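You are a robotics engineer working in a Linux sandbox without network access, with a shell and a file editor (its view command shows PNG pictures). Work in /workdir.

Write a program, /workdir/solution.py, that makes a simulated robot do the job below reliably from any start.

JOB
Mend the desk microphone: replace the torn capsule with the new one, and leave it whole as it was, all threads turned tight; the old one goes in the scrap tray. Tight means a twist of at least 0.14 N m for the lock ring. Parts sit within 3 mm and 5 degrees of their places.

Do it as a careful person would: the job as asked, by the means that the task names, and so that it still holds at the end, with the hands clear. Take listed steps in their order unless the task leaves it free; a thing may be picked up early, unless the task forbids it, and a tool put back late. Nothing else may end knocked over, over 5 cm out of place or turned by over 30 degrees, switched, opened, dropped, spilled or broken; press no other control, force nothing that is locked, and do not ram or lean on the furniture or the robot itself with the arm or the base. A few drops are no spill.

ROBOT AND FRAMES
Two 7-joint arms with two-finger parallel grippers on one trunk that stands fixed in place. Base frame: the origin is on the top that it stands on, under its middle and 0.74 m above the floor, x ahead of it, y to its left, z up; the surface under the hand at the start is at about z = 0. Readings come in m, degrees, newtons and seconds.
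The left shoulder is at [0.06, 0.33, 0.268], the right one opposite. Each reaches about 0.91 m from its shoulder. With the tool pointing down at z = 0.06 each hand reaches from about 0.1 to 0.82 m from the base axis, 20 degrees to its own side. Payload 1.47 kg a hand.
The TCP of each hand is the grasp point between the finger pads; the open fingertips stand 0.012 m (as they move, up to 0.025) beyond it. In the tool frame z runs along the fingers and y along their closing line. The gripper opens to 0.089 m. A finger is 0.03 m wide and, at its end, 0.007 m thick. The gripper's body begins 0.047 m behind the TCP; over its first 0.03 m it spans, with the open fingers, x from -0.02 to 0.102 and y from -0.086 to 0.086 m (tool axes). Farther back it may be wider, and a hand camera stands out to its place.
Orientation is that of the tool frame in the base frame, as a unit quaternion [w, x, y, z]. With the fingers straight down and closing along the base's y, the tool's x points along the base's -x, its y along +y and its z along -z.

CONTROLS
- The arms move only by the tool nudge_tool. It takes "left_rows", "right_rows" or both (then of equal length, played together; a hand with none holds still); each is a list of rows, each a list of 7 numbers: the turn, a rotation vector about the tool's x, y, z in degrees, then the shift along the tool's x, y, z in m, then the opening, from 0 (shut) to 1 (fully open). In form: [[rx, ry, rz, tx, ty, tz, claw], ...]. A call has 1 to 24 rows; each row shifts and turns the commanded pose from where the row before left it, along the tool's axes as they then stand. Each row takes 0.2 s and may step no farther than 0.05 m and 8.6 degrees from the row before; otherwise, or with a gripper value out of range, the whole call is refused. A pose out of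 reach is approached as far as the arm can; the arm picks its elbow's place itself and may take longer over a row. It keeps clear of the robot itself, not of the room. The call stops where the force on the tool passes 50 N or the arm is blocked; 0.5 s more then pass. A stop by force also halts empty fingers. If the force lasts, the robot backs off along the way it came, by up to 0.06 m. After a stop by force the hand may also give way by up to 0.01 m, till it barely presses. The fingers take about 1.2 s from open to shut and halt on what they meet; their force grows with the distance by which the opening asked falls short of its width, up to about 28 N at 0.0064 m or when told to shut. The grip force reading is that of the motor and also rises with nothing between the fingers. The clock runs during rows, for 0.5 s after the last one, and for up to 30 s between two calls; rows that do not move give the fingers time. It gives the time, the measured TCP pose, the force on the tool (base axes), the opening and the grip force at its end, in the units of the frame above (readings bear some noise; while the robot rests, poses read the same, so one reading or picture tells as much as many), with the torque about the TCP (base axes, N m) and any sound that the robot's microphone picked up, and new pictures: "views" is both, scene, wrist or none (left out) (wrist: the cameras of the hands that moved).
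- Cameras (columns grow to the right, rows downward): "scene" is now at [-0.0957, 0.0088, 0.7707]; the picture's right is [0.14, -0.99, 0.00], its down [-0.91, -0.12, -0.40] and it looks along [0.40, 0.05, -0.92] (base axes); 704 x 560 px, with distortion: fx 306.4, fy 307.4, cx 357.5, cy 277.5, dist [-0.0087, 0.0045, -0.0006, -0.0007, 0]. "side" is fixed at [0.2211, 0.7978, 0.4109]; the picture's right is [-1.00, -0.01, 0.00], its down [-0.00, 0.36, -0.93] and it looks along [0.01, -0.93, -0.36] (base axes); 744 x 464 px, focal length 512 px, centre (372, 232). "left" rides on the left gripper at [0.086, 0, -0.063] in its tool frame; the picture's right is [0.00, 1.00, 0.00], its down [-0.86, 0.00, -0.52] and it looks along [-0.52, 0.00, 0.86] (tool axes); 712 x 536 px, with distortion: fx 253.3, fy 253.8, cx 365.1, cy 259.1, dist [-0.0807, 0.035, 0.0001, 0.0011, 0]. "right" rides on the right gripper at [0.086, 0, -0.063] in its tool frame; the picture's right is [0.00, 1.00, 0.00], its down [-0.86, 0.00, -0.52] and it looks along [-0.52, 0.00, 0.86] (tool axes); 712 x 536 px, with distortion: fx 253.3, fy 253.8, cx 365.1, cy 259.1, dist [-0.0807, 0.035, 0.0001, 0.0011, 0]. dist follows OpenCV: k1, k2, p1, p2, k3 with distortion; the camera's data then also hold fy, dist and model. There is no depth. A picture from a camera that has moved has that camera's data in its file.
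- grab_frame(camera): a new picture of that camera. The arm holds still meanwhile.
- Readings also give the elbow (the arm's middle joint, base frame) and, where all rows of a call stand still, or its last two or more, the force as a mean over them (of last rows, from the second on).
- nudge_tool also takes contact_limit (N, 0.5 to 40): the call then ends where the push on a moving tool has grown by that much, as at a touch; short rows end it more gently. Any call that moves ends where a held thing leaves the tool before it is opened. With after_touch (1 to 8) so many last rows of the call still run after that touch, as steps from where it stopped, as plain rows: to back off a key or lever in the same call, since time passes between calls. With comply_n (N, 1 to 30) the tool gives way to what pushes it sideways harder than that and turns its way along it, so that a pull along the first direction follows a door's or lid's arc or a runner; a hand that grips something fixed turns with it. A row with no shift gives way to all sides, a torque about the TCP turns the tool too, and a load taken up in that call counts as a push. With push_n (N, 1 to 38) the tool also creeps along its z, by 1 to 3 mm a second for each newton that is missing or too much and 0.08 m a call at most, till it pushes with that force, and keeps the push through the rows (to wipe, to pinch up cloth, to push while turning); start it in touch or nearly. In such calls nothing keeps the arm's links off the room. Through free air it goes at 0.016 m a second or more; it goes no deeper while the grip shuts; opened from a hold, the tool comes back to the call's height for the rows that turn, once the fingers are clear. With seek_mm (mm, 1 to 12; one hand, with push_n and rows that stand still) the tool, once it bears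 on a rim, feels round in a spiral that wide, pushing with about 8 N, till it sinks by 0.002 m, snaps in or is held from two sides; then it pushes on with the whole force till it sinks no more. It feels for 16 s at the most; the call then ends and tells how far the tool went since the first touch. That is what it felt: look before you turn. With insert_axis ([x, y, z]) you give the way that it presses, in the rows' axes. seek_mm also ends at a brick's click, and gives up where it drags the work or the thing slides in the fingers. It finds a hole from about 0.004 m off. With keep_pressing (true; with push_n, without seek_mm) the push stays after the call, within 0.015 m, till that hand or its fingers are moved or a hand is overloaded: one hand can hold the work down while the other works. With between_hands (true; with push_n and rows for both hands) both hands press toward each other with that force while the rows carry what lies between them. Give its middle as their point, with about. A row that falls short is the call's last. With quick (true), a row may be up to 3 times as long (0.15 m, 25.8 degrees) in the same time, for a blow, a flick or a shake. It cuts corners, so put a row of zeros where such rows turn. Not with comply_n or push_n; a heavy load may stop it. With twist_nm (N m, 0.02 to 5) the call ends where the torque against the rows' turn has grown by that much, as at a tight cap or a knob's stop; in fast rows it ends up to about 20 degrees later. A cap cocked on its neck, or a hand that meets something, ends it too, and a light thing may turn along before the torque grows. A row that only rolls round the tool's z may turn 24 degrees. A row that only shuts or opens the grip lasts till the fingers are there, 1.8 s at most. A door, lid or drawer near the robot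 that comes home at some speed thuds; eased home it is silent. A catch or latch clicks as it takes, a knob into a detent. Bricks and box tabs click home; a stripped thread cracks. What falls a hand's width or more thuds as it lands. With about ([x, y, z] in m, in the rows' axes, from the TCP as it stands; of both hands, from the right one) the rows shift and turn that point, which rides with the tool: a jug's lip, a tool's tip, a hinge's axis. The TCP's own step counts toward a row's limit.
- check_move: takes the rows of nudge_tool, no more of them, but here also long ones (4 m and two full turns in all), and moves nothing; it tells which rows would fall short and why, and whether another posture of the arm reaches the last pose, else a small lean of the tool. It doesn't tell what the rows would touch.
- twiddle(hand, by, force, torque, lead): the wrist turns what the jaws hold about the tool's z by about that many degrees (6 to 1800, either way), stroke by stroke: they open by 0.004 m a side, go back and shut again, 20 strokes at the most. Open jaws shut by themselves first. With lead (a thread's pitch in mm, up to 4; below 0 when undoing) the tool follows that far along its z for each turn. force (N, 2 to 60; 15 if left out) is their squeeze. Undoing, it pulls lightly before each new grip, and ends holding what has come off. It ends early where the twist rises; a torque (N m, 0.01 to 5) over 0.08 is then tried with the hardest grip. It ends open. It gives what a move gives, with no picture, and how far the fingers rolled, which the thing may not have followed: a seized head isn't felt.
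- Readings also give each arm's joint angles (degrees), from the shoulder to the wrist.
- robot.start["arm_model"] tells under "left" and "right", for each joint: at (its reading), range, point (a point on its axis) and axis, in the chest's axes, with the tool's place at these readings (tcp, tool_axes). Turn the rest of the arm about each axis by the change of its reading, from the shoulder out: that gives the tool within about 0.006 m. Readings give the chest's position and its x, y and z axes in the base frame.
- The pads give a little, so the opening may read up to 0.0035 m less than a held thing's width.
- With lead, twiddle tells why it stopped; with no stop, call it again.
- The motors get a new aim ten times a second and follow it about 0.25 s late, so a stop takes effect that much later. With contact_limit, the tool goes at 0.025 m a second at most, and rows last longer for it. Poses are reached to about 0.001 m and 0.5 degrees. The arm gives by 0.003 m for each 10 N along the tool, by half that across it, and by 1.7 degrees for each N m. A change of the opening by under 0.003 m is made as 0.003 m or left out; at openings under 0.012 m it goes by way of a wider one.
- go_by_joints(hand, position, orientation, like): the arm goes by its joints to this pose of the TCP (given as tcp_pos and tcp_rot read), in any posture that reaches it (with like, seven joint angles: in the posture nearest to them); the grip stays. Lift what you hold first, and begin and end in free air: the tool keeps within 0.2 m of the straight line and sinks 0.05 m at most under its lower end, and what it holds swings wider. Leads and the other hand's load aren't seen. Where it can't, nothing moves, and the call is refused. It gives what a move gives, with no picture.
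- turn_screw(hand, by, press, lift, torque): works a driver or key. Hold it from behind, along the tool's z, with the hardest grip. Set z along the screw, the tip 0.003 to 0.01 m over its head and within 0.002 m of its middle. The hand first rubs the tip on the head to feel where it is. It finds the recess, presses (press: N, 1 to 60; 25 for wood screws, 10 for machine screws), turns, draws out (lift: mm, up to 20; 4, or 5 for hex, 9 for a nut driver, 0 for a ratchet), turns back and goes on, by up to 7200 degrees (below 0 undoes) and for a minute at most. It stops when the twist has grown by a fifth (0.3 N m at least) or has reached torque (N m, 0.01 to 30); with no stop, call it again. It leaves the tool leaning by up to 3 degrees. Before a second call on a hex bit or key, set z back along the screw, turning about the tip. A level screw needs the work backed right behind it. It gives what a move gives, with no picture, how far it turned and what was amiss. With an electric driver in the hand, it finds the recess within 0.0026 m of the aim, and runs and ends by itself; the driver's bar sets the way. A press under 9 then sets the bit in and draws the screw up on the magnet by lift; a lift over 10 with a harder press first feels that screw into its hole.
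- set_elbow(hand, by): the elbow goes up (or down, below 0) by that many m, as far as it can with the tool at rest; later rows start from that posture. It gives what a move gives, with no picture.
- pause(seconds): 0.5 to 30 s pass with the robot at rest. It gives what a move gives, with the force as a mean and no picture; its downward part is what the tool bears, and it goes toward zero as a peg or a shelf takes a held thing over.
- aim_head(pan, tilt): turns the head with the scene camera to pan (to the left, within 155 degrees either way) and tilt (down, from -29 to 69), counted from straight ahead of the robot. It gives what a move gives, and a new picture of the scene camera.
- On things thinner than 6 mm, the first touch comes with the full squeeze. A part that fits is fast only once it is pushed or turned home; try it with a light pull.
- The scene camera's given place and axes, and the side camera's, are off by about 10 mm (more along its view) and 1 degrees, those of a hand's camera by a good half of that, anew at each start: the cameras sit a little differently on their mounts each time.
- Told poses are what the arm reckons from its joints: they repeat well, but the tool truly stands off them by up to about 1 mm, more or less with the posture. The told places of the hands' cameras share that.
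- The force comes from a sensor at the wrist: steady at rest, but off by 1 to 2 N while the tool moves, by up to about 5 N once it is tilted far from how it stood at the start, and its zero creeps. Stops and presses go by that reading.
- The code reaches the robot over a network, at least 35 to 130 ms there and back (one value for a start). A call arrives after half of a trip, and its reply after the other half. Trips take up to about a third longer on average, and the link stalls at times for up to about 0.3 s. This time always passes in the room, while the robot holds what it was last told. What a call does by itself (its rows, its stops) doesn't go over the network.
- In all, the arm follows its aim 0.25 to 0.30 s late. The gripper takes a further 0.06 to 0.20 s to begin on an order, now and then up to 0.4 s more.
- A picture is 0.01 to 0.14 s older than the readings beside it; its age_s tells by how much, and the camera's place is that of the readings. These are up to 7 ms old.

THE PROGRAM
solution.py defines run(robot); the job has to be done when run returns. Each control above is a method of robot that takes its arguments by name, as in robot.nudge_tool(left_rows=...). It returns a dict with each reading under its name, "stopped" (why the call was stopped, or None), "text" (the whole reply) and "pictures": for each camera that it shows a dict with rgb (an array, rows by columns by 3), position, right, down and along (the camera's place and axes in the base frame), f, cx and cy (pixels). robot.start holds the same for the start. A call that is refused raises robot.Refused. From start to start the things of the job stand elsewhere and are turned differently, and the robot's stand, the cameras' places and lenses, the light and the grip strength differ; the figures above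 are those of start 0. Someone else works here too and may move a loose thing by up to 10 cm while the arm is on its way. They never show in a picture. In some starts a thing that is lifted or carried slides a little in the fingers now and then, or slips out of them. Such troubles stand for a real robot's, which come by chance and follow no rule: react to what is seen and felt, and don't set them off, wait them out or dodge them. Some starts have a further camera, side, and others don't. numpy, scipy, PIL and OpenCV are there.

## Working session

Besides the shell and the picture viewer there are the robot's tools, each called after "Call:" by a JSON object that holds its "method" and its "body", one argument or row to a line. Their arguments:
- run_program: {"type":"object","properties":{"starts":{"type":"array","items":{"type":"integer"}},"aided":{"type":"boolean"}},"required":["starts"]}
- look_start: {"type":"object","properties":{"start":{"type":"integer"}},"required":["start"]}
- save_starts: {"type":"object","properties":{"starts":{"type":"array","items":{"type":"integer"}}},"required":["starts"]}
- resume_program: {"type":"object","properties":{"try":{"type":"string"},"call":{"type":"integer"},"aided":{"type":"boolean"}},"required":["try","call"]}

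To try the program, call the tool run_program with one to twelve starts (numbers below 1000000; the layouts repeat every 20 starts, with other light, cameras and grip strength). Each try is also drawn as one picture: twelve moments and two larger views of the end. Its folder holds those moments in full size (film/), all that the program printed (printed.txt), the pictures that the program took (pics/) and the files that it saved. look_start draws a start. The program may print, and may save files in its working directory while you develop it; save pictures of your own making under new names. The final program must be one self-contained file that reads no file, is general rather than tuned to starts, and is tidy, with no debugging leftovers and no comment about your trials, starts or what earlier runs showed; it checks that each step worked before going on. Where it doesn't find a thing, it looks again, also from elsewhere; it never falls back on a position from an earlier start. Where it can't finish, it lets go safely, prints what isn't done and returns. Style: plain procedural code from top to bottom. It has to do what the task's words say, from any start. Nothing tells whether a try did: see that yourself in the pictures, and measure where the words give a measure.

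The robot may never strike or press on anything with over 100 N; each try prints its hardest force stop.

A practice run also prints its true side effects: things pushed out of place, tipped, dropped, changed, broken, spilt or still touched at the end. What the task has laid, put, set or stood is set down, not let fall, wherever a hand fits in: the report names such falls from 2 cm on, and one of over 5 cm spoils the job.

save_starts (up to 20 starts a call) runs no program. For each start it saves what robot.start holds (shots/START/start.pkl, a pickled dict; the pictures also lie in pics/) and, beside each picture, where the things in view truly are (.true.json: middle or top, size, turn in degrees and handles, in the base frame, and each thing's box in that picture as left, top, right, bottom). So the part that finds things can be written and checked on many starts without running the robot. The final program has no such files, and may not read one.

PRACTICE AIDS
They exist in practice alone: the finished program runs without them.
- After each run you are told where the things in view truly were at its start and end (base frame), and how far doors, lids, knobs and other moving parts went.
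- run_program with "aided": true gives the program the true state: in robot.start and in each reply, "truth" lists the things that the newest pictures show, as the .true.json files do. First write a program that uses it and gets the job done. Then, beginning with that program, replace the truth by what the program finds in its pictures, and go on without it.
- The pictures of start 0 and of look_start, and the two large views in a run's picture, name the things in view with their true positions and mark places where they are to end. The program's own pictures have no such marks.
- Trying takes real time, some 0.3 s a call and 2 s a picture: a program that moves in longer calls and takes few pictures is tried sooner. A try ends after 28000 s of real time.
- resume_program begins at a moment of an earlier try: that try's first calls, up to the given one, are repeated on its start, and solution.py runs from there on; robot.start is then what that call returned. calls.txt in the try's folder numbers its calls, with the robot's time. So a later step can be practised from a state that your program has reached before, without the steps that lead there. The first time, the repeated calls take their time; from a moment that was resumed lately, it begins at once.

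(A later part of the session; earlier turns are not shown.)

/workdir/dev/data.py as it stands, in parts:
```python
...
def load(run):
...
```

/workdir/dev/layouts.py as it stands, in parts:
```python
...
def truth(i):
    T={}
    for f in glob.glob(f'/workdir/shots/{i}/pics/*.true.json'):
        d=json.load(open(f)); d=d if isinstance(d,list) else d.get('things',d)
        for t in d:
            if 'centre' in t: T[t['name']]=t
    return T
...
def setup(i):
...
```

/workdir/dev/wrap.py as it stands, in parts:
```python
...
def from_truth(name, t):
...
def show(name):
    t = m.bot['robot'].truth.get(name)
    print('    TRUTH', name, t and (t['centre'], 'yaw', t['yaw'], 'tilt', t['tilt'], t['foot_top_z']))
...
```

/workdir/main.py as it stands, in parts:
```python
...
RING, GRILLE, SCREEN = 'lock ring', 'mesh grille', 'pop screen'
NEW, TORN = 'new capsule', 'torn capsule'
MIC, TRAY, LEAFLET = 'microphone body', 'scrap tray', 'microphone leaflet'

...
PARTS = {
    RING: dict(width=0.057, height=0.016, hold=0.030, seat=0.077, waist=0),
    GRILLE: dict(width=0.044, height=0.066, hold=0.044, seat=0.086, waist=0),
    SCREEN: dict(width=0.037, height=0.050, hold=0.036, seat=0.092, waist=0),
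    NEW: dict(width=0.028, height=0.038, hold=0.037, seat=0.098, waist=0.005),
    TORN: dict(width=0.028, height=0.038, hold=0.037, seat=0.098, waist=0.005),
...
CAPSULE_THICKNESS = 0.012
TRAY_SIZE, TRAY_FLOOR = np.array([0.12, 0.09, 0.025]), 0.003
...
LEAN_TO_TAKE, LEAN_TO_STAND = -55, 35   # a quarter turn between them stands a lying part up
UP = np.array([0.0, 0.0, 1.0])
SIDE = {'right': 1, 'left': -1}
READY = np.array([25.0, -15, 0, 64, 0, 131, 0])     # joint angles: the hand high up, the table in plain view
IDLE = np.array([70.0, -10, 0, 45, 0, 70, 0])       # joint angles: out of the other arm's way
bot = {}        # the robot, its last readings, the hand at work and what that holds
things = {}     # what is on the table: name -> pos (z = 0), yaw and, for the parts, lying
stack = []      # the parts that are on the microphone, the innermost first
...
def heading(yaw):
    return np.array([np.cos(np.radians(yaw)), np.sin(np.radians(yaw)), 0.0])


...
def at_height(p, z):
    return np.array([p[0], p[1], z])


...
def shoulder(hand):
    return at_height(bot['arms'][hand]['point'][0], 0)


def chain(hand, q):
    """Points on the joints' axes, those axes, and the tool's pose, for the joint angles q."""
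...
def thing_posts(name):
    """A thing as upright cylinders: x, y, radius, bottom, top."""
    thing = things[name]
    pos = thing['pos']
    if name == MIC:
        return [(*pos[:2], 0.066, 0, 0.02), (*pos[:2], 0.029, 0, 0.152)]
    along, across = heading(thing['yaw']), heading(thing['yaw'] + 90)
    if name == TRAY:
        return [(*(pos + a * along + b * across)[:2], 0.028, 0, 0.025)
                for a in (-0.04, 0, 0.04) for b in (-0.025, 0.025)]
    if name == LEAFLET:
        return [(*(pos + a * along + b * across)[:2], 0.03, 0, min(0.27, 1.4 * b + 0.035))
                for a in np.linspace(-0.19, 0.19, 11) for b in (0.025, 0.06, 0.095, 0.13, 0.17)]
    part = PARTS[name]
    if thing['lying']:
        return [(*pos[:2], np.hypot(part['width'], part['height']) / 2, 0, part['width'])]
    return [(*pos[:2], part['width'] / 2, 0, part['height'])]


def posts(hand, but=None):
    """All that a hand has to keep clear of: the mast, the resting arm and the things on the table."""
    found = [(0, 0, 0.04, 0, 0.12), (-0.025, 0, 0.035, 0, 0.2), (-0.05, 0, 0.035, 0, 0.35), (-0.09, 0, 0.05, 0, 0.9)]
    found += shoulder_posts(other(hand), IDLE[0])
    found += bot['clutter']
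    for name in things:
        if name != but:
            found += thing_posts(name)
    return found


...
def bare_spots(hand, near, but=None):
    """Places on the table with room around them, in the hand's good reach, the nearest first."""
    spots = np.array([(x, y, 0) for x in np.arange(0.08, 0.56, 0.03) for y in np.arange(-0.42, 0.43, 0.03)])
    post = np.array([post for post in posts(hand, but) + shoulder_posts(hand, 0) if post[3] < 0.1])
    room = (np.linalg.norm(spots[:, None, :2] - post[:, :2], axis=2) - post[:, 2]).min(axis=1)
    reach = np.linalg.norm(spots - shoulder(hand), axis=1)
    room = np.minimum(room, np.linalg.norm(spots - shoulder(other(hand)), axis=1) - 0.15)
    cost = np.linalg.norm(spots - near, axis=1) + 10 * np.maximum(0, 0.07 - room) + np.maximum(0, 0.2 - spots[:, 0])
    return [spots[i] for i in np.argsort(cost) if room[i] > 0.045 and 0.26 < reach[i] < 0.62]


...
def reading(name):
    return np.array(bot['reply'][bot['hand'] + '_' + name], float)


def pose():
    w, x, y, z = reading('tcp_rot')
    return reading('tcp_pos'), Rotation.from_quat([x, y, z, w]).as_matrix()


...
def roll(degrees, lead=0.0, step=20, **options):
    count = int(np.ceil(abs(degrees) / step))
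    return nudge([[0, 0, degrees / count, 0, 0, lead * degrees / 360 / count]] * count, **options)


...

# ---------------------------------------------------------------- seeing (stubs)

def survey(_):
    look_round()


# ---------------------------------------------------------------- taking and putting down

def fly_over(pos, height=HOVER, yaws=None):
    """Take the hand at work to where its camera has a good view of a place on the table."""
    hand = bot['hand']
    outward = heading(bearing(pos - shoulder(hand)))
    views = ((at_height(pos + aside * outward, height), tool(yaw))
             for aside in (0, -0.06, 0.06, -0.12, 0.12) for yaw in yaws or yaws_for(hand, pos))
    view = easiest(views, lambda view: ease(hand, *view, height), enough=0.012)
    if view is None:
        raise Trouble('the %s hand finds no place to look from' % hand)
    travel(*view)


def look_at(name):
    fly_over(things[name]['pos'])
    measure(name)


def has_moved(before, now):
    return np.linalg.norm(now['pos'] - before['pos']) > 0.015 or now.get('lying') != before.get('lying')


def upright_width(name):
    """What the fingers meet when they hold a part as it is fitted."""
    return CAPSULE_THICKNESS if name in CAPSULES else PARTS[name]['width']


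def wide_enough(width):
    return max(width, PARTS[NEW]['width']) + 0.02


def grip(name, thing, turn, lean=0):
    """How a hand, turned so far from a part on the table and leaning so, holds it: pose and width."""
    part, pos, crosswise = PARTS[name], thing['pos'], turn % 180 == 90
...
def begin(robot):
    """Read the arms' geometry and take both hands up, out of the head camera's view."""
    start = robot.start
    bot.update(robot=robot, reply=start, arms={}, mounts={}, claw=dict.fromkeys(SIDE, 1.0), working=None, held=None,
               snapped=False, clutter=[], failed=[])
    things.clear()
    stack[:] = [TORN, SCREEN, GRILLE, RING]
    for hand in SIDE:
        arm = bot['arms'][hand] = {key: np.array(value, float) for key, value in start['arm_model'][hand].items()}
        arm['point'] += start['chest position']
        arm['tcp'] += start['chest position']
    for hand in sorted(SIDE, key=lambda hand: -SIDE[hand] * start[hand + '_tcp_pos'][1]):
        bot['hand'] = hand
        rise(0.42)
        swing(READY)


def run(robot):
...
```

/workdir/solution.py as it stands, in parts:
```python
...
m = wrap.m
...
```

View /workdir/my/a.png

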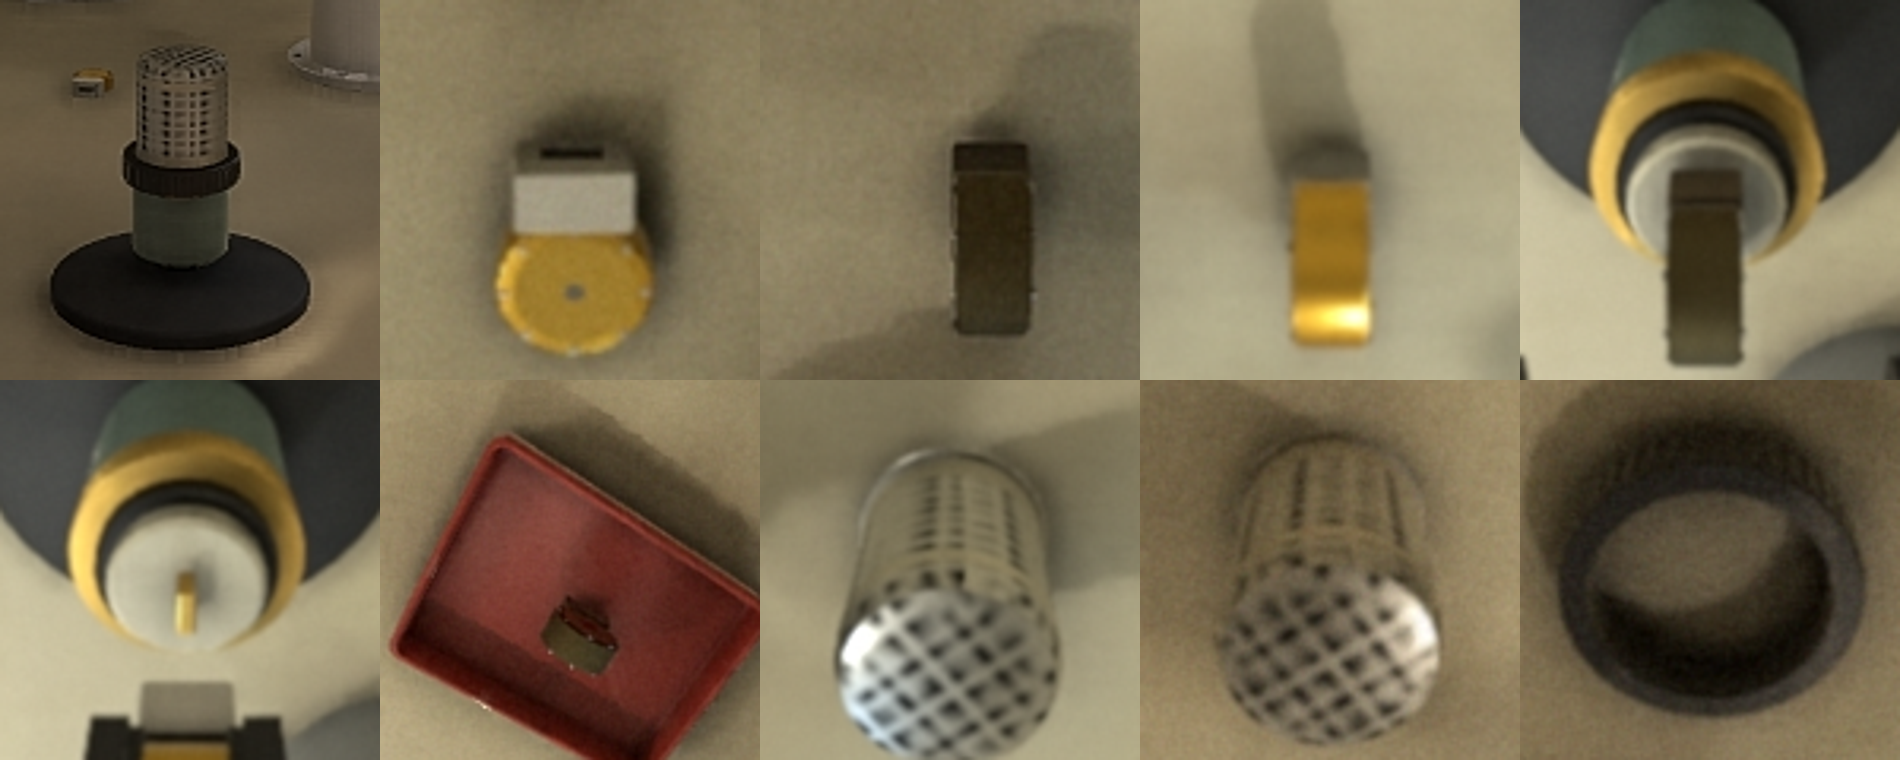

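```bash
cd /workdir && python3 - <<'E'
s=open('main.py').read()
i=s.index("# ---------------------------------------------------------------- seeing (stubs)"); j=s.index("# ---------------------------------------------------------------- taking and putting down")
new='''# ---------------------------------------------------------------- seeing

def cylinder(radius, bottom, top, count=40):
    return np.array([radius * heading(yaw) + z * UP for yaw in np.arange(count) * 360 / count for z in (bottom, top)])


def box(x, y, z):
    return np.array([(a, b, c) for a in x for b in y for c in z])


def shapes():
    """Each thing, upright and along x, as convex solids with their looks; earlier solids hide later ones."""
    half = CAPSULE_THICKNESS / 2
    disc = cylinder(0.014, -half, half, 24)[:, [0, 2, 1]] + 0.024 * UP
    block = box((-0.01, 0.01), (-half, half), (0, 0.0105))
    sheet = np.vstack([box((-0.21, 0.21), (0,), (0,)), box((-0.21, 0.21), (0.186,), (0.265,))])
    return {MIC: [(None, cylinder(0.031, 0.02, 0.152, 12)), ('dark', cylinder(0.066, 0, 0.007, 90))],
            TRAY: [('red', box(*np.outer(TRAY_SIZE[:2] / 2, (-1, 1)), (0, TRAY_SIZE[2])))],
            LEAFLET: [('pale', sheet)],
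            RING: [('dark', cylinder(0.0285, 0, 0.016))],
            GRILLE: [('mesh', cylinder(0.0215, 0.056, 0.062)), ('mesh', cylinder(0.022, 0, 0.058))],
            SCREEN: [('orange', cylinder(0.0185, 0.002, 0.05))],
            NEW: [('gold', disc), ('pale', block)],
            TORN: [('olive', disc), ('olive', block)],
            BLADE: [('gold', box((-0.005, 0.005), (-0.0015, 0.0015), (0, 0.008)))]}


SHAPES = shapes()


def solids(name, thing):
    """The solids of a thing where it stands or lies."""
    turn = Rotation.from_euler('z', thing['yaw'] or 0, degrees=True).as_matrix()
    shift = thing['pos']
    if thing.get('lying'):
        turn = turn @ [[0, 0, 1], [1, 0, 0], [0, 1, 0]]
        shift = shift + turn @ [0, upright_width(name) / 2, -PARTS[name]['height'] / 2]
    return [(look, points @ turn.T + shift) for look, points in SHAPES[name]]


def hand_solids():
    """The fingers and the body of the hand at work, and what it holds."""
    p, R = pose()
    gap = reading('opening') / 2 - 0.005
    parts = [box((-0.02, 0.02), (side * gap, side * (gap + 0.03)), (-0.04, 0.027)) for side in (-1, 1)]
    parts.append(box((-0.03, 0.03), (-0.1, 0.1), (-0.045, -0.015)))
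    if bot['held']:
        parts.append(cylinder(PARTS[bot['held']['name']]['width'] / 2 + 0.005, 0, bot['held']['anchor'][2] + 0.005))
    return [p + part @ R.T for part in parts]


def robot_solids():
    """The arms' columns and the mast."""
    return [shoulder(hand) + cylinder(0.055, 0, 0.22) for hand in SIDE] + [
        cylinder(0.05, 0, 0.2), cylinder(0.04, 0, 0.5) - [0.04, 0, 0]]


def project(view, points):
    seen = (points - view['position']) @ view['axes'].T
    return seen[..., :2] / np.maximum(seen[..., 2:], 0.01) * view['f'] + view['centre']


def sample(image, pixels):
    pixels = np.atleast_3d(pixels.T).T.astype(np.float32)
    return cv2.remap(image, pixels[..., 0], pixels[..., 1], cv2.INTER_LINEAR).squeeze()


def outline(view, points):
    return cv2.convexHull(project(view, points).astype(np.float32))[:, 0]


def hide(shown, view, point_sets):
    """A copy of the map of what is in plain view, with these solids blanked."""
    shown = shown.copy()
    for points in point_sets:
        cv2.fillConvexPoly(shown, outline(view, points).round().astype(np.int32), 0)
    return shown


def table_grid(centre, reach, cell):
    x, y = (np.arange(middle - half, middle + half, cell) for middle, half in zip(centre, np.broadcast_to(reach, 2)))
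    return np.stack(np.meshgrid(x, y, [0.0], indexing='ij'), axis=-1)[:, :, 0]


def ramp(value, low, high):
    return np.clip((value - low) / (high - low), 0, 1)


def likenesses(rgb, table):
    """How much each pixel looks like each material. Colour ratios to the table's cancel shadows and casts."""
    tone = np.log(rgb + 8) - np.log(table + 8)
    light, red, yellow = tone.mean(axis=2), tone[..., 0] - tone[..., 1], tone[..., 1] - tone[..., 2]
    window = np.ones((9, 9), np.uint8)
    texture = cv2.morphologyEx(light, cv2.MORPH_CLOSE, window) - cv2.morphologyEx(light, cv2.MORPH_OPEN, window)
    pale = ramp(yellow, 0, -0.14)
    return dict(dark=ramp(rgb.sum(axis=2) / table.sum(), 1.3, 0) * ramp(red, 0.5, 0.25),
                pale=pale * ramp(light, -1.0, -0.5),
                mesh=np.sqrt(ramp(texture, 0.1, 0.6) * ramp(yellow, 0.08, -0.12)),
                red=ramp(red, 0.2, 0.7) * ramp(yellow, 0.35, 0.15),
                orange=ramp(red, 0.15, 0.6) * ramp(yellow, 0.05, 0.3),
                gold=ramp(yellow, 0.08, 0.6) * ramp(red, 0.6, 0.4),
                olive=ramp(light, -0.1, -0.9) * ramp(yellow, -0.12, 0.03) * ramp(red, 0.6, 0.3))


def remount(view, mount):
    """The view with its camera turned and shifted on its mount."""
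    return dict(view, position=view['position'] + mount[3:] @ view['axes'],
                axes=Rotation.from_rotvec(mount[:3]).as_matrix() @ view['axes'])


def take_view(camera):
    """A picture free of distortion: its camera, what is in plain view, and the likeness maps."""
    picture = bot['robot'].grab_frame(camera=camera)['pictures'][camera]
    view = dict(position=np.array(picture['position']), f=np.array([picture['f'], picture.get('fy', picture['f'])]),
                axes=np.array([picture[axis] for axis in ('right', 'down', 'along')]),
                centre=np.array([picture['cx'], picture['cy']]))
    view = remount(view, bot['mounts'].get(camera, np.zeros(6)))
    lens = np.vstack([np.c_[np.diag(view['f']), view['centre']], UP])
    rgb = cv2.undistort(picture['rgb'].astype(np.float32), lens, np.array(picture.get('dist', np.zeros(5))))
    shown = np.pad(np.ones(np.subtract(rgb.shape[:2], 8), np.float32), 4)
    view['shown'] = hide(shown, view, robot_solids() + (hand_solids() if camera in SIDE else []))
    rgb = cv2.GaussianBlur(rgb, (0, 0), 0.7)
    below = at_height(pose()[0], 0) if camera in SIDE else np.array([0.22, 0, 0])
    pixels = project(view, table_grid(below, 0.15, 0.006)).reshape(-1, 2)
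    bare = sample(others_hidden(view, None), pixels) > 0.9
    view.update(likenesses(rgb, np.median(sample(rgb, pixels)[bare], axis=0)))
    return view


def others_hidden(view, name):
    known = [solids(known, thing) for known, thing in things.items()
             if known != name and not thing.get('lost') and (name, known) != (TORN, TRAY)]
    return hide(view['shown'], view, [points for parts in known for _, points in parts])


def contrast(view, name, thing, band):
    """How much more a thing's outlines have its looks just inside them than just outside: up to 1."""
    total = length = whole = 0
    in_front = []
    for look, points in solids(name, thing):
        corners = outline(view, points)
        sides = np.roll(corners, -1, axis=0) - corners
        lengths = np.linalg.norm(sides, axis=1) + 1e-6
        normals = sides[:, ::-1] * [1, -1] / lengths[:, None]
        if look:
            ends = np.cumsum(lengths)
            along = (np.arange(120) + 0.5) * ends[-1] / 120
            side = np.searchsorted(ends, along)
            on = corners[side] + sides[side] * (1 - (ends[side] - along) / lengths[side])[:, None]
            weight = np.full(120, ends[-1])
            for front_normals, front_offsets in in_front:
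                weight *= ramp((on @ front_normals.T - front_offsets).max(axis=1), 0, band)
            across = on + np.array([-1, -0.5, 0.5, 1])[:, None, None] * band * normals[side]
            whole += weight.sum()
            weight *= sample(view['shown'], across).min(axis=0)
            total += weight @ (np.array([0.5, 0.5, -0.5, -0.5]) @ sample(view[look], across))
            length += weight.sum()
        in_front.append((normals, (normals * corners).sum(axis=1)))
    return total / max(length, 0.6 * whole)


def refine(view, name, thing, step, finest, directions=((1, 0, 0), (0, 1, 0)), turning=True):
    """Shift and turn a thing, by ever smaller steps, until its outlines lie on the edges in the picture."""
    radius = np.abs(SHAPES[name][-1][1][:, :2]).max() + 0.005
    pixel = np.linalg.norm(thing['pos'] - view['position']) / view['f'][0]
    changes = [(sign * np.array(direction), 0) for direction in directions for sign in (-1, 1)]
    changes += [(0, np.degrees(sign / radius)) for sign in (-1, 1) if turning]
    while step > finest * pixel:
        band = max(1.5, 2 * step / pixel)
        best = contrast(view, name, thing, band)
        for _ in range(10):
            before = thing
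            for shift, turn in changes:
                tried = dict(thing, pos=thing['pos'] + step * shift, yaw=thing['yaw'] + step * turn)
                score = contrast(view, name, tried, band)
                if score > best:
                    thing, best = tried, score
            if thing is before:
                break
        step /= 2
    return thing


def likely_places(view, name, centre, reach):
    """The few places of the table where the picture, seen from above, has a patch of a thing's looks and size."""
    look, points = next(solid for solid in SHAPES[name] if solid[0])
    radius = np.ptp(points[:, :2], axis=0).mean() / 2
    height = points[:, 2].mean() if name in (LEAFLET, GRILLE) else points[:, 2].max() / 2
    cell = max(0.002, radius / 10)
    grid = table_grid(centre, reach + radius, cell)
    above = sample(view[look] * view['shown'], project(view, grid + height * UP))
    patch = cv2.GaussianBlur(above, (0, 0), 0.6 * radius / cell) - 0.7 * cv2.GaussianBlur(above, (0, 0), radius / cell)
    patch[np.any(np.abs(grid - WORK_MIDDLE)[..., :2] > WORK_REACH, axis=2)] = -1
    places = []
    for _ in range(4):
        place = grid[np.unravel_index(patch.argmax(), patch.shape)]
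        patch[np.linalg.norm(grid - place, axis=2) < 1.2 * radius] = -1
        places.append(place)
    return places, radius


def find(view, name, centre, reach):
    """The pose in which a thing best fits the picture within reach of a place, or None if it does not show."""
    view = dict(view, shown=others_hidden(view, name))
    places, radius = likely_places(view, name, centre, reach)
    round_upright = name in (MIC, RING, GRILLE, SCREEN)
    guesses = [dict(pos=place, yaw=yaw, lying=lying) for place in places for lying in (False, True)[:1 + (name in PARTS)]
               for yaw in ([0] if round_upright and not lying else range(0, 360, 30))]
    if name == LEAFLET:
        guesses = [dict(guess, pos=guess['pos'] - 0.093 * heading(guess['yaw'] + 90)) for guess in guesses]
    pixel = np.linalg.norm(places[0] - view['position']) / view['f'][0]

    def score(thing, band=max(2.0, 0.1 * radius / pixel)):
        return contrast(view, name, thing, band)

    def fit(thing, step, finest):
        return refine(view, name, thing, step, finest, turning=thing['lying'] or not round_upright)

    guesses.sort(key=lambda guess: -score(guess, 0.5 * radius / pixel))
    best = max((fit(guess, 0.25 * radius, 0.4) for guess in guesses[:12]), key=score)
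    best = fit(best, 0.5 * pixel, 0.05)
    view['score'] = score(best)
    return dict(best, score=score(best))


def survey(_):
    look_round()


'''
s=s[:i]+new+s[j:]
s=s.replace("MIC, TRAY, LEAFLET = 'microphone body', 'scrap tray', 'microphone leaflet'","MIC, BLADE, TRAY, LEAFLET = 'microphone body', 'contact blade', 'scrap tray', 'microphone leaflet'")
s=s.replace("UP = np.array([0.0, 0.0, 1.0])\n","UP = np.array([0.0, 0.0, 1.0])\nWORK_MIDDLE, WORK_REACH = np.array([0.28, 0, 0]), np.array([0.38, 0.55])    # where things are looked for\n")
s=s.replace("    found += bot['clutter']\n","").replace(" clutter=[],","").replace("np.arange(-0.42, 0.43, 0.03)","np.arange(-0.27, 0.28, 0.03)")
open('main.py','w').write(s)
E
cat > dev/vis.py <<'E'
"""Offline harness: replay saved pictures through main's vision."""
import sys,glob,pickle,time; sys.path.insert(0,'/workdir/dev'); import data,layouts,wrap,numpy as np,cv2; m=layouts.m
class Fake:
    def __init__(s,d): s.d=d
    def grab_frame(s,camera): return {'pictures':{camera:s.d['pic']}}
_L={}
def layout(run):
    i=int(run.split('start')[-1])%20
    if i not in _L: _L[i]=layouts.truth(i)
    return _L[i]
layouts.setup(0); m.bot.update(mounts={},failed=[])
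def state(d,things=True):
    m.bot.update(robot=Fake(d),reply=d['reply'],held=d['held'],hand=d['cam'] if d['cam']!='scene' else 'right')
    m.things.clear(); m.stack[:]=d['stack']
    if things: m.things.update({a:dict(b) for a,b in d['things'].items()})
def draw(d,view,items,look=None,z=4,size=110):
    p=d['pic']; K=np.array([[p['f'],0,p['cx']],[0,p['fy'],p['cy']],[0,0,1]])
    im=cv2.undistort(p['rgb'],K,np.array(p['dist']))
    if look: im=cv2.cvtColor((255*view[look]).astype(np.uint8),cv2.COLOR_GRAY2RGB)
    im=(im*(.6+.4*view['shown'][...,None])).astype(np.uint8)
    o=np.zeros(2,int)
    if size:
        c=m.project(view,np.vstack([p for _,p in m.solids(*items[0])][-1]).mean(0)); o=np.clip((c-size/2).astype(int),0,np.array(im.shape[1::-1])-size); im=im[o[1]:o[1]+size,o[0]:o[0]+size]
    im=cv2.resize(im,None,fx=z,fy=z,interpolation=cv2.INTER_CUBIC)
    for n,t in items:
        for look,pts in m.solids(n,t): cv2.polylines(im,[((m.outline(view,pts)-o+.5)*z-.5).round().astype(np.int32)],True,(0,255,255) if look else (255,0,255),1)
    return im
def sheet(ims,cols,f='/workdir/my/a.png'):
    h=max(i.shape[0] for i in ims); w=max(i.shape[1] for i in ims); W=np.zeros((h*((len(ims)+cols-1)//cols),w*cols,3),np.uint8)
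    for k,i in enumerate(ims): W[k//cols*h:k//cols*h+i.shape[0],k%cols*w:k%cols*w+i.shape[1]]=i
    cv2.imwrite(f,W[:,:,::-1])
def err(n,t,T):
    g=wrap.from_truth(n,T); per=180 if n in (m.TRAY,m.MIC) or n in m.CAPSULES and not g['lying'] else 360
    return 1000*(t['pos']-g['pos'])[:2], ((t['yaw'] or 0)-g['yaw']+per/2)%per-per/2, g.get('lying',False)==t.get('lying',False)
E
cat > /tmp/s.py <<'E'
import sys; sys.path.insert(0,'dev'); from vis import *
ims=[]
for r in sorted(glob.glob('runs/02[5689]_*')):
    d=data.load(r)[0]; state(d,False); t0=time.time(); v=m.take_view('scene'); T={**layout(r),**d['T']}; o=r[5:]
    for n in (m.LEAFLET,m.MIC,m.TRAY,m.NEW):
        t=m.things[n]=m.find(v,n,m.WORK_MIDDLE,m.WORK_REACH); e=err(n,t,T[n])
        o+=' | %4.0f %4.0f %4.0f %s %.2f'%(*e[0],e[1]*(n!=m.MIC),'' if e[2] else 'LY',t['score'])
    print(o,'%.1fs'%(time.time()-t0)); ims.append(draw(d,v,list(m.things.items()),z=1,size=0)[60:440,100:620])
sheet(ims[:9],3)
E
python3 /tmp/s.py
```

```text
025_start0 |  -40  -14    0  0.39 |   -3   -3    0  0.43 |    5   -4   -0  0.61 |   -6   -5   -4  0.60 0.5s
026_start10 |  -30   19   -2  0.49 |   -2   21   -0  0.39 |    4   27   -0  0.62 |   -0   21   -6  0.63 0.4s
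026_start7 |   -5    8    1  0.50 |   -3    6    0  0.42 |   -9   -3    0  0.45 |   -0    9    2  0.78 0.4s
026_start8 |    2   17    4  0.38 |   22   20   -0  0.34 |   27   31    1  0.57 |  426 -526  137 LY 0.04 0.4s
028_start20 |    3   -3   -1  0.42 |    3   -2    0  0.37 |    5   -3   -0  0.52 |  -12    1   91 LY 0.58 0.4s
028_start21 |  -19   -1   -1  0.52 |    8   -1   -0  0.38 |   12    4    0  0.60 |   -4    7  -83 LY 0.60 0.4s
028_start22 |   10   10    1  0.42 |    7    4   -0  0.38 |    4    4    2  0.55 |    4    6   88 LY 0.56 0.4s
028_start23 |  -26  -10   -1  0.48 |    3   -6   -0  0.36 |   10   -3   -1  0.65 |   -1   -8    2  0.74 0.5s
028_start24 |  -14    3    1  0.45 |  -10    1   -0  0.39 |  -16   -1    1  0.52 |  -21   -5  -88 LY 0.58 0.5s
028_start25 |  -39    1   -1  0.46 |   -7    3   -0  0.39 |   -6    6   -0  0.56 |  -20   12  -98 LY 0.62 0.4s
028_start26 |  -32    4   -1  0.38 |   -5    9    0  0.23 |   -7   16    1  0.69 |  -18   16  -68 LY 0.56 0.4s
028_start27 | -182 -631 -167  0.35 |   -0  -16    0  0.39 |   -4  -29    0  0.39 |   -5    2  -77 LY 0.60 0.4s
028_start28 |    4    3   -0  0.49 |   34   -1   -0  0.35 |   17  -12  -89  0.45 |   34   -1    0  0.34 0.4s
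028_start29 |  -29    4   -4  0.46 |   -9   -5   -0  0.40 |  -10   -2    1  0.60 |  -13    3  -58 LY 0.56 0.4s
029_start30 | -290  235  171  0.42 |  368   21   -0  0.36 |   33    8    0  0.66 |   17   -3 -124 LY 0.60 0.4s
029_start31 |  -60   10   -1  0.45 |  -26    6   -0  0.40 |  -27    7   -0  0.66 |  -28    2  101 LY 0.59 0.4s
029_start32 |  -24   17    3  0.42 |  -18   14    0  0.35 |  -22   15    1  0.55 |  -20   19    6  0.66 0.4s
029_start33 |  -31    3   -0  0.44 |    7   10   -0  0.31 |    6   10    1  0.53 |   -9   22  -96 LY 0.54 0.4s
029_start34 |  -39   18   -1  0.59 |   -3   13    0  0.41 |   -4   13   -1  0.60 |  -10   13  -21  0.61 0.4s
029_start35 |   -5  -14    0  0.45 |   -5  -10   -0  0.44 |   -5  -15   -0  0.44 |  -14    2  -92 LY 0.61 0.4s
029_start36 |  -38   -5   -1  0.48 |   -7   -1    0  0.39 |   -5    0    1  0.55 |   -8   -2   -1  0.63 0.4s
029_start37 |    4   18    1  0.47 |    8   17    0  0.37 |    4   12    1  0.46 |   10   16   -1  0.57 0.4s
029_start38 |  -37   -8    0  0.36 |    4   -9   -0  0.38 |    3  -14    0  0.43 |    2   -7    5  0.69 0.4s
029_start39 |  -26   -8    1  0.35 |    1   -9    0  0.42 |   -3   -7    1  0.61 |  -11   -7  -95 LY 0.64 0.4s
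```

View /workdir/my/a.png

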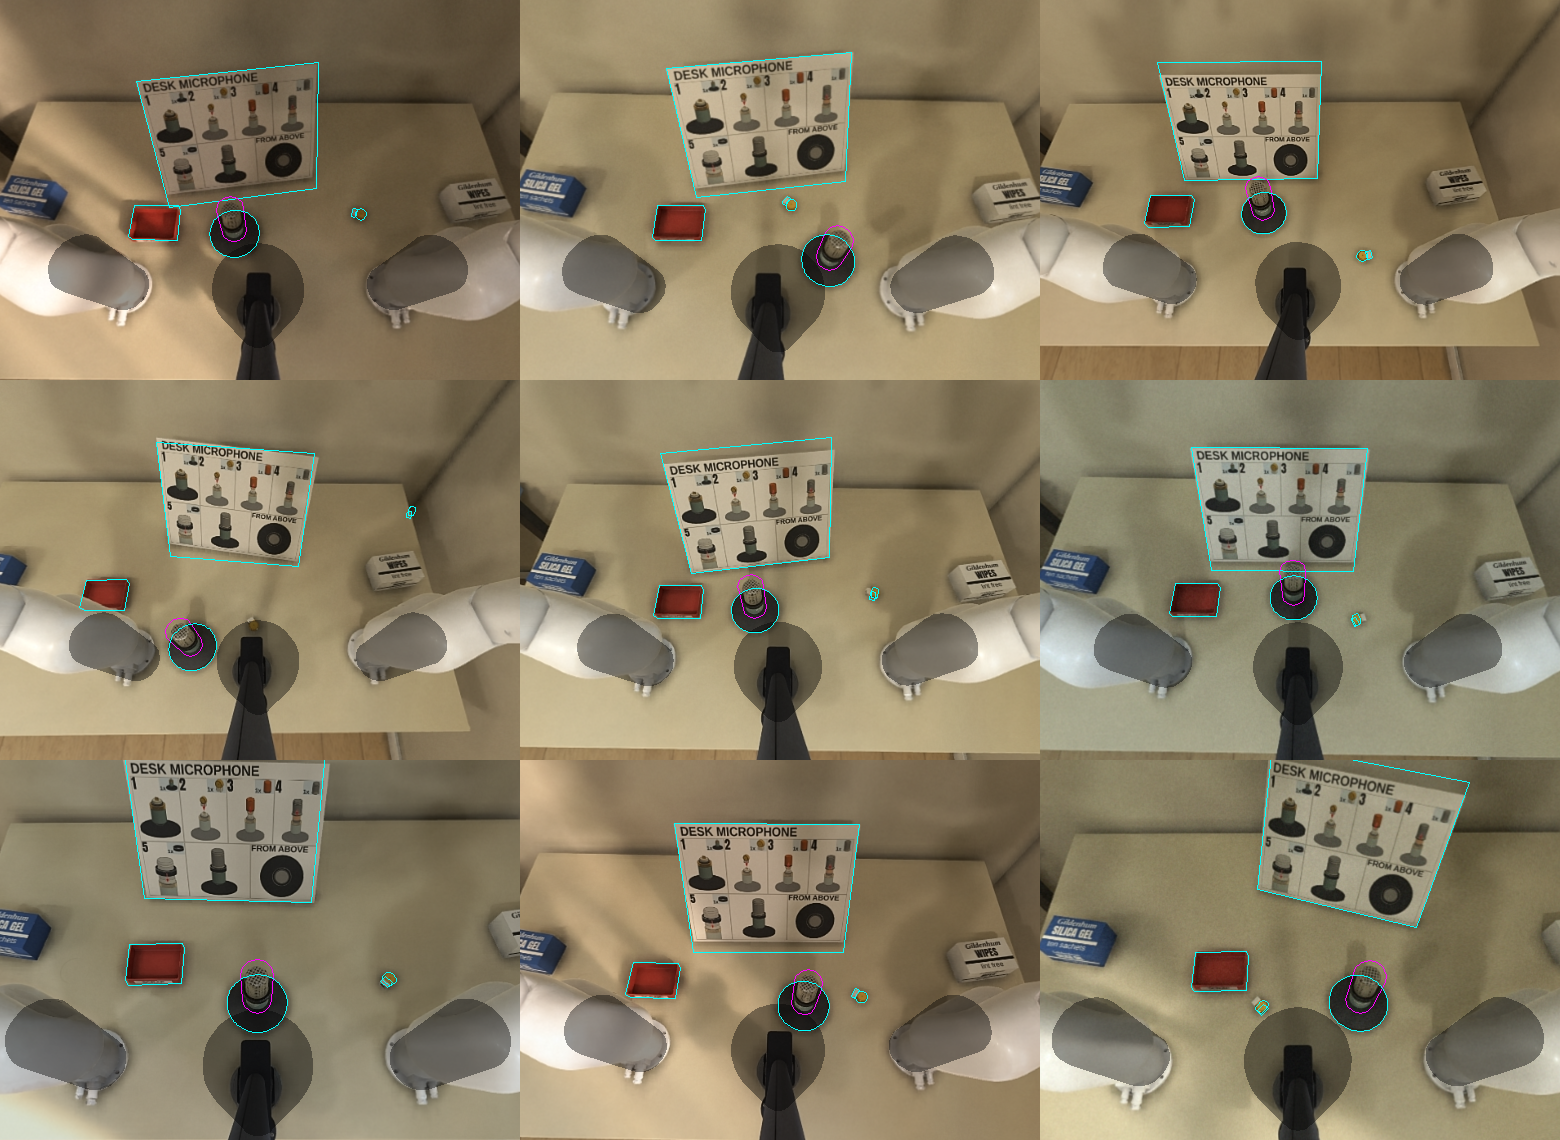

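```bash
cd /workdir && python3 - <<'E'
s=open('main.py').read()
def rep(a,b,n=1):
    global s
    assert s.count(a)==n,(s.count(a),a)
    s=s.replace(a,b)
def between(a,b,new):
    global s
    i=s.index(a); j=s.index(b,i); s=s[:i]+new+s[j:]
rep("(0.186,), (0.265,)","(0.153,), (0.265,)")
rep("min(0.27, 1.4 * b + 0.035)","min(0.27, 1.73 * b + 0.03)")
rep("(0.025, 0.06, 0.095, 0.13, 0.17)","(0.025, 0.06, 0.095, 0.13, 0.165)")
rep("guess['pos'] - 0.093 *","guess['pos'] - 0.077 *")
between("def robot_solids():","def project(",'''def robot_solids():
    """The mast and the arms' columns."""
    mast = [cylinder(0.045, 0, 0.05), box((-0.04, 0.035), (-0.022, 0.022), (0, 0.19))]
    return mast + [shoulder(hand) + cylinder(0.055, 0, 0.27) for hand in SIDE]


def upper_arm_solids():
    joints = [chain(hand, np.array(bot['reply'][hand + '_joint angles']))[0] for hand in SIDE]
    return [np.vstack([points[i] + cylinder(0.06, -0.04, 0.04) for i in (1, 3)]) for points in joints]


''')
rep("(hand_solids() if camera in SIDE else [])","(hand_solids() if camera in SIDE else upper_arm_solids())")
rep('''    """How much more a thing's outlines have its looks just inside them than just outside: up to 1."""''',
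'''    """How much more a thing's outlines have its looks just inside them than just outside: sum and mean."""''')
rep("            weight = np.full(120, ends[-1])","            weight = np.full(120, ends[-1] / 120)")
rep("    return total / max(length, 0.6 * whole)","    return total, total / max(length, 0.6 * whole)")
rep("best = contrast(view, name, thing, band)\n","best = contrast(view, name, thing, band)[0]\n")
rep("score = contrast(view, name, tried, band)\n","score = contrast(view, name, tried, band)[0]\n")
rep("-score(guess, 0.5 * radius / pixel))","-score(guess, 0.5 * radius / pixel)[0])")
rep("    view['score'] = score(best)\n    return dict(best, score=score(best))","    return dict(best, score=score(best)[1])")
open('main.py','w').write(s)
E
python3 /tmp/s.py
```

```text
025_start0 |   -5   -5   -0  0.60 |   -3   -4    0  0.43 |   -3   -4   -1  0.61 |   -6   -5   -5  0.60 0.5s
026_start10 |    2   22   -2  0.67 |   -3   21   -0  0.38 |    4   27   -0  0.62 |   -0   21   -6  0.63 0.5s
026_start7 |   -4   10   -1  0.60 |   -3    6    0  0.41 |   -9   -2    0  0.45 |   -0    9    1  0.77 0.5s
026_start8 |   39   30   -0  0.53 |   22   19   -0  0.34 |   27   31    1  0.83 |   26   17   -3  0.64 0.5s
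028_start20 |    1   -4   -1  0.64 |    4   -2    0  0.37 |    5   -3   -0  0.52 |   -3   -2   -1  0.57 0.5s
028_start21 |   13    4   -2  0.64 |    8   -1   -0  0.38 |   12    4    0  0.60 |    8    4   86  0.48 0.5s
028_start22 |    8    4    1  0.69 |    6    4   -0  0.39 |    4    4    2  0.55 |    4    6   89 LY 0.56 0.5s
028_start23 |    7   -7   -1  0.65 |    1   -6   -0  0.40 |   10   -3   -1  0.65 |   -1   -8    1  0.74 0.5s
028_start24 |  -13    4    1  0.61 |  -10    1   -0  0.38 |  -16   -1    1  0.53 |  -11    1   -0  0.67 0.5s
028_start25 |   -6    1   -1  0.68 |   -7    3   -0  0.38 |   -6    5   -0  0.56 |  -18    9 -177  0.58 0.5s
028_start26 |    1    3   -0  0.49 |  -10    9    0  0.32 |   -7   16    1  0.69 |   -6   14   80  0.49 0.5s
028_start27 |  -13  -17   -3  0.49 |   -0  -16    0  0.38 |   -4  -29    0  0.39 |   -4   -0 -129  0.49 0.5s
028_start28 |   37   -2    0  0.67 |   34   -1   -0  0.35 |   32    3    0  0.54 |   33   -1    1  0.59 0.5s
028_start29 |   -2   -2   -0  0.62 |  -10   -5   -0  0.36 |  -10   -2    1  0.60 |   -2    1 -175  0.51 0.5s
029_start30 |   38    7   -0  0.44 |   25    0   -0  0.36 |   33    8    0  0.66 |   31   -0   -3  0.61 0.4s
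029_start31 |  -27    7   -1  0.65 |  -26    6   -0  0.41 |  -26    7    0  0.80 |  -27    6   -2  0.67 0.5s
029_start32 |  -26   23   -1  0.65 |  -18   14    0  0.35 |  -22   15    1  0.56 |  -20   19    5  0.66 0.5s
029_start33 |    4    8   -0  0.68 |    6   10   -0  0.37 |    6   10    1  0.53 |   -3   11  -96  0.50 0.5s
029_start34 |   -7   10   -1  0.85 |   -3   13    0  0.40 |   -3   16   -0  0.61 |  -10   13  -21  0.59 0.5s
029_start35 |   -4  -14   -0  0.56 |   -5  -10   -0  0.41 |   -5  -15   -0  0.46 |   -7   -7   -2  0.76 0.5s
029_start36 |   -6   -1   -1  0.66 |   -7   -1    0  0.38 |   -5    0    1  0.55 |   -7   -2   -3  0.63 0.5s
029_start37 |    5   18    0  0.56 |    8   17    0  0.37 |    4   12    1  0.46 |   10   16   -1  0.57 0.5s
029_start38 |    0   -9   -1  0.66 |    4   -9   -0  0.37 |    3  -14    0  0.43 |    2   -7    3  0.68 0.5s
029_start39 |    6  -14    1  0.46 |    1   -9    0  0.41 |   -3   -7    1  0.61 |  -11   -7  145  0.52 0.4s
```

```bash
cd /workdir && wc -l main.py dev/*.py
```

```text
  1125 main.py
    94 dev/base.py
     7 dev/brief.py
    11 dev/data.py
    30 dev/kin.py
    42 dev/layouts.py
   809 dev/main_v1.py
    76 dev/mock.py
    15 dev/mont.py
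     7 dev/tab.py
    34 dev/vis.py
   105 dev/wrap.py
  2355 total
```

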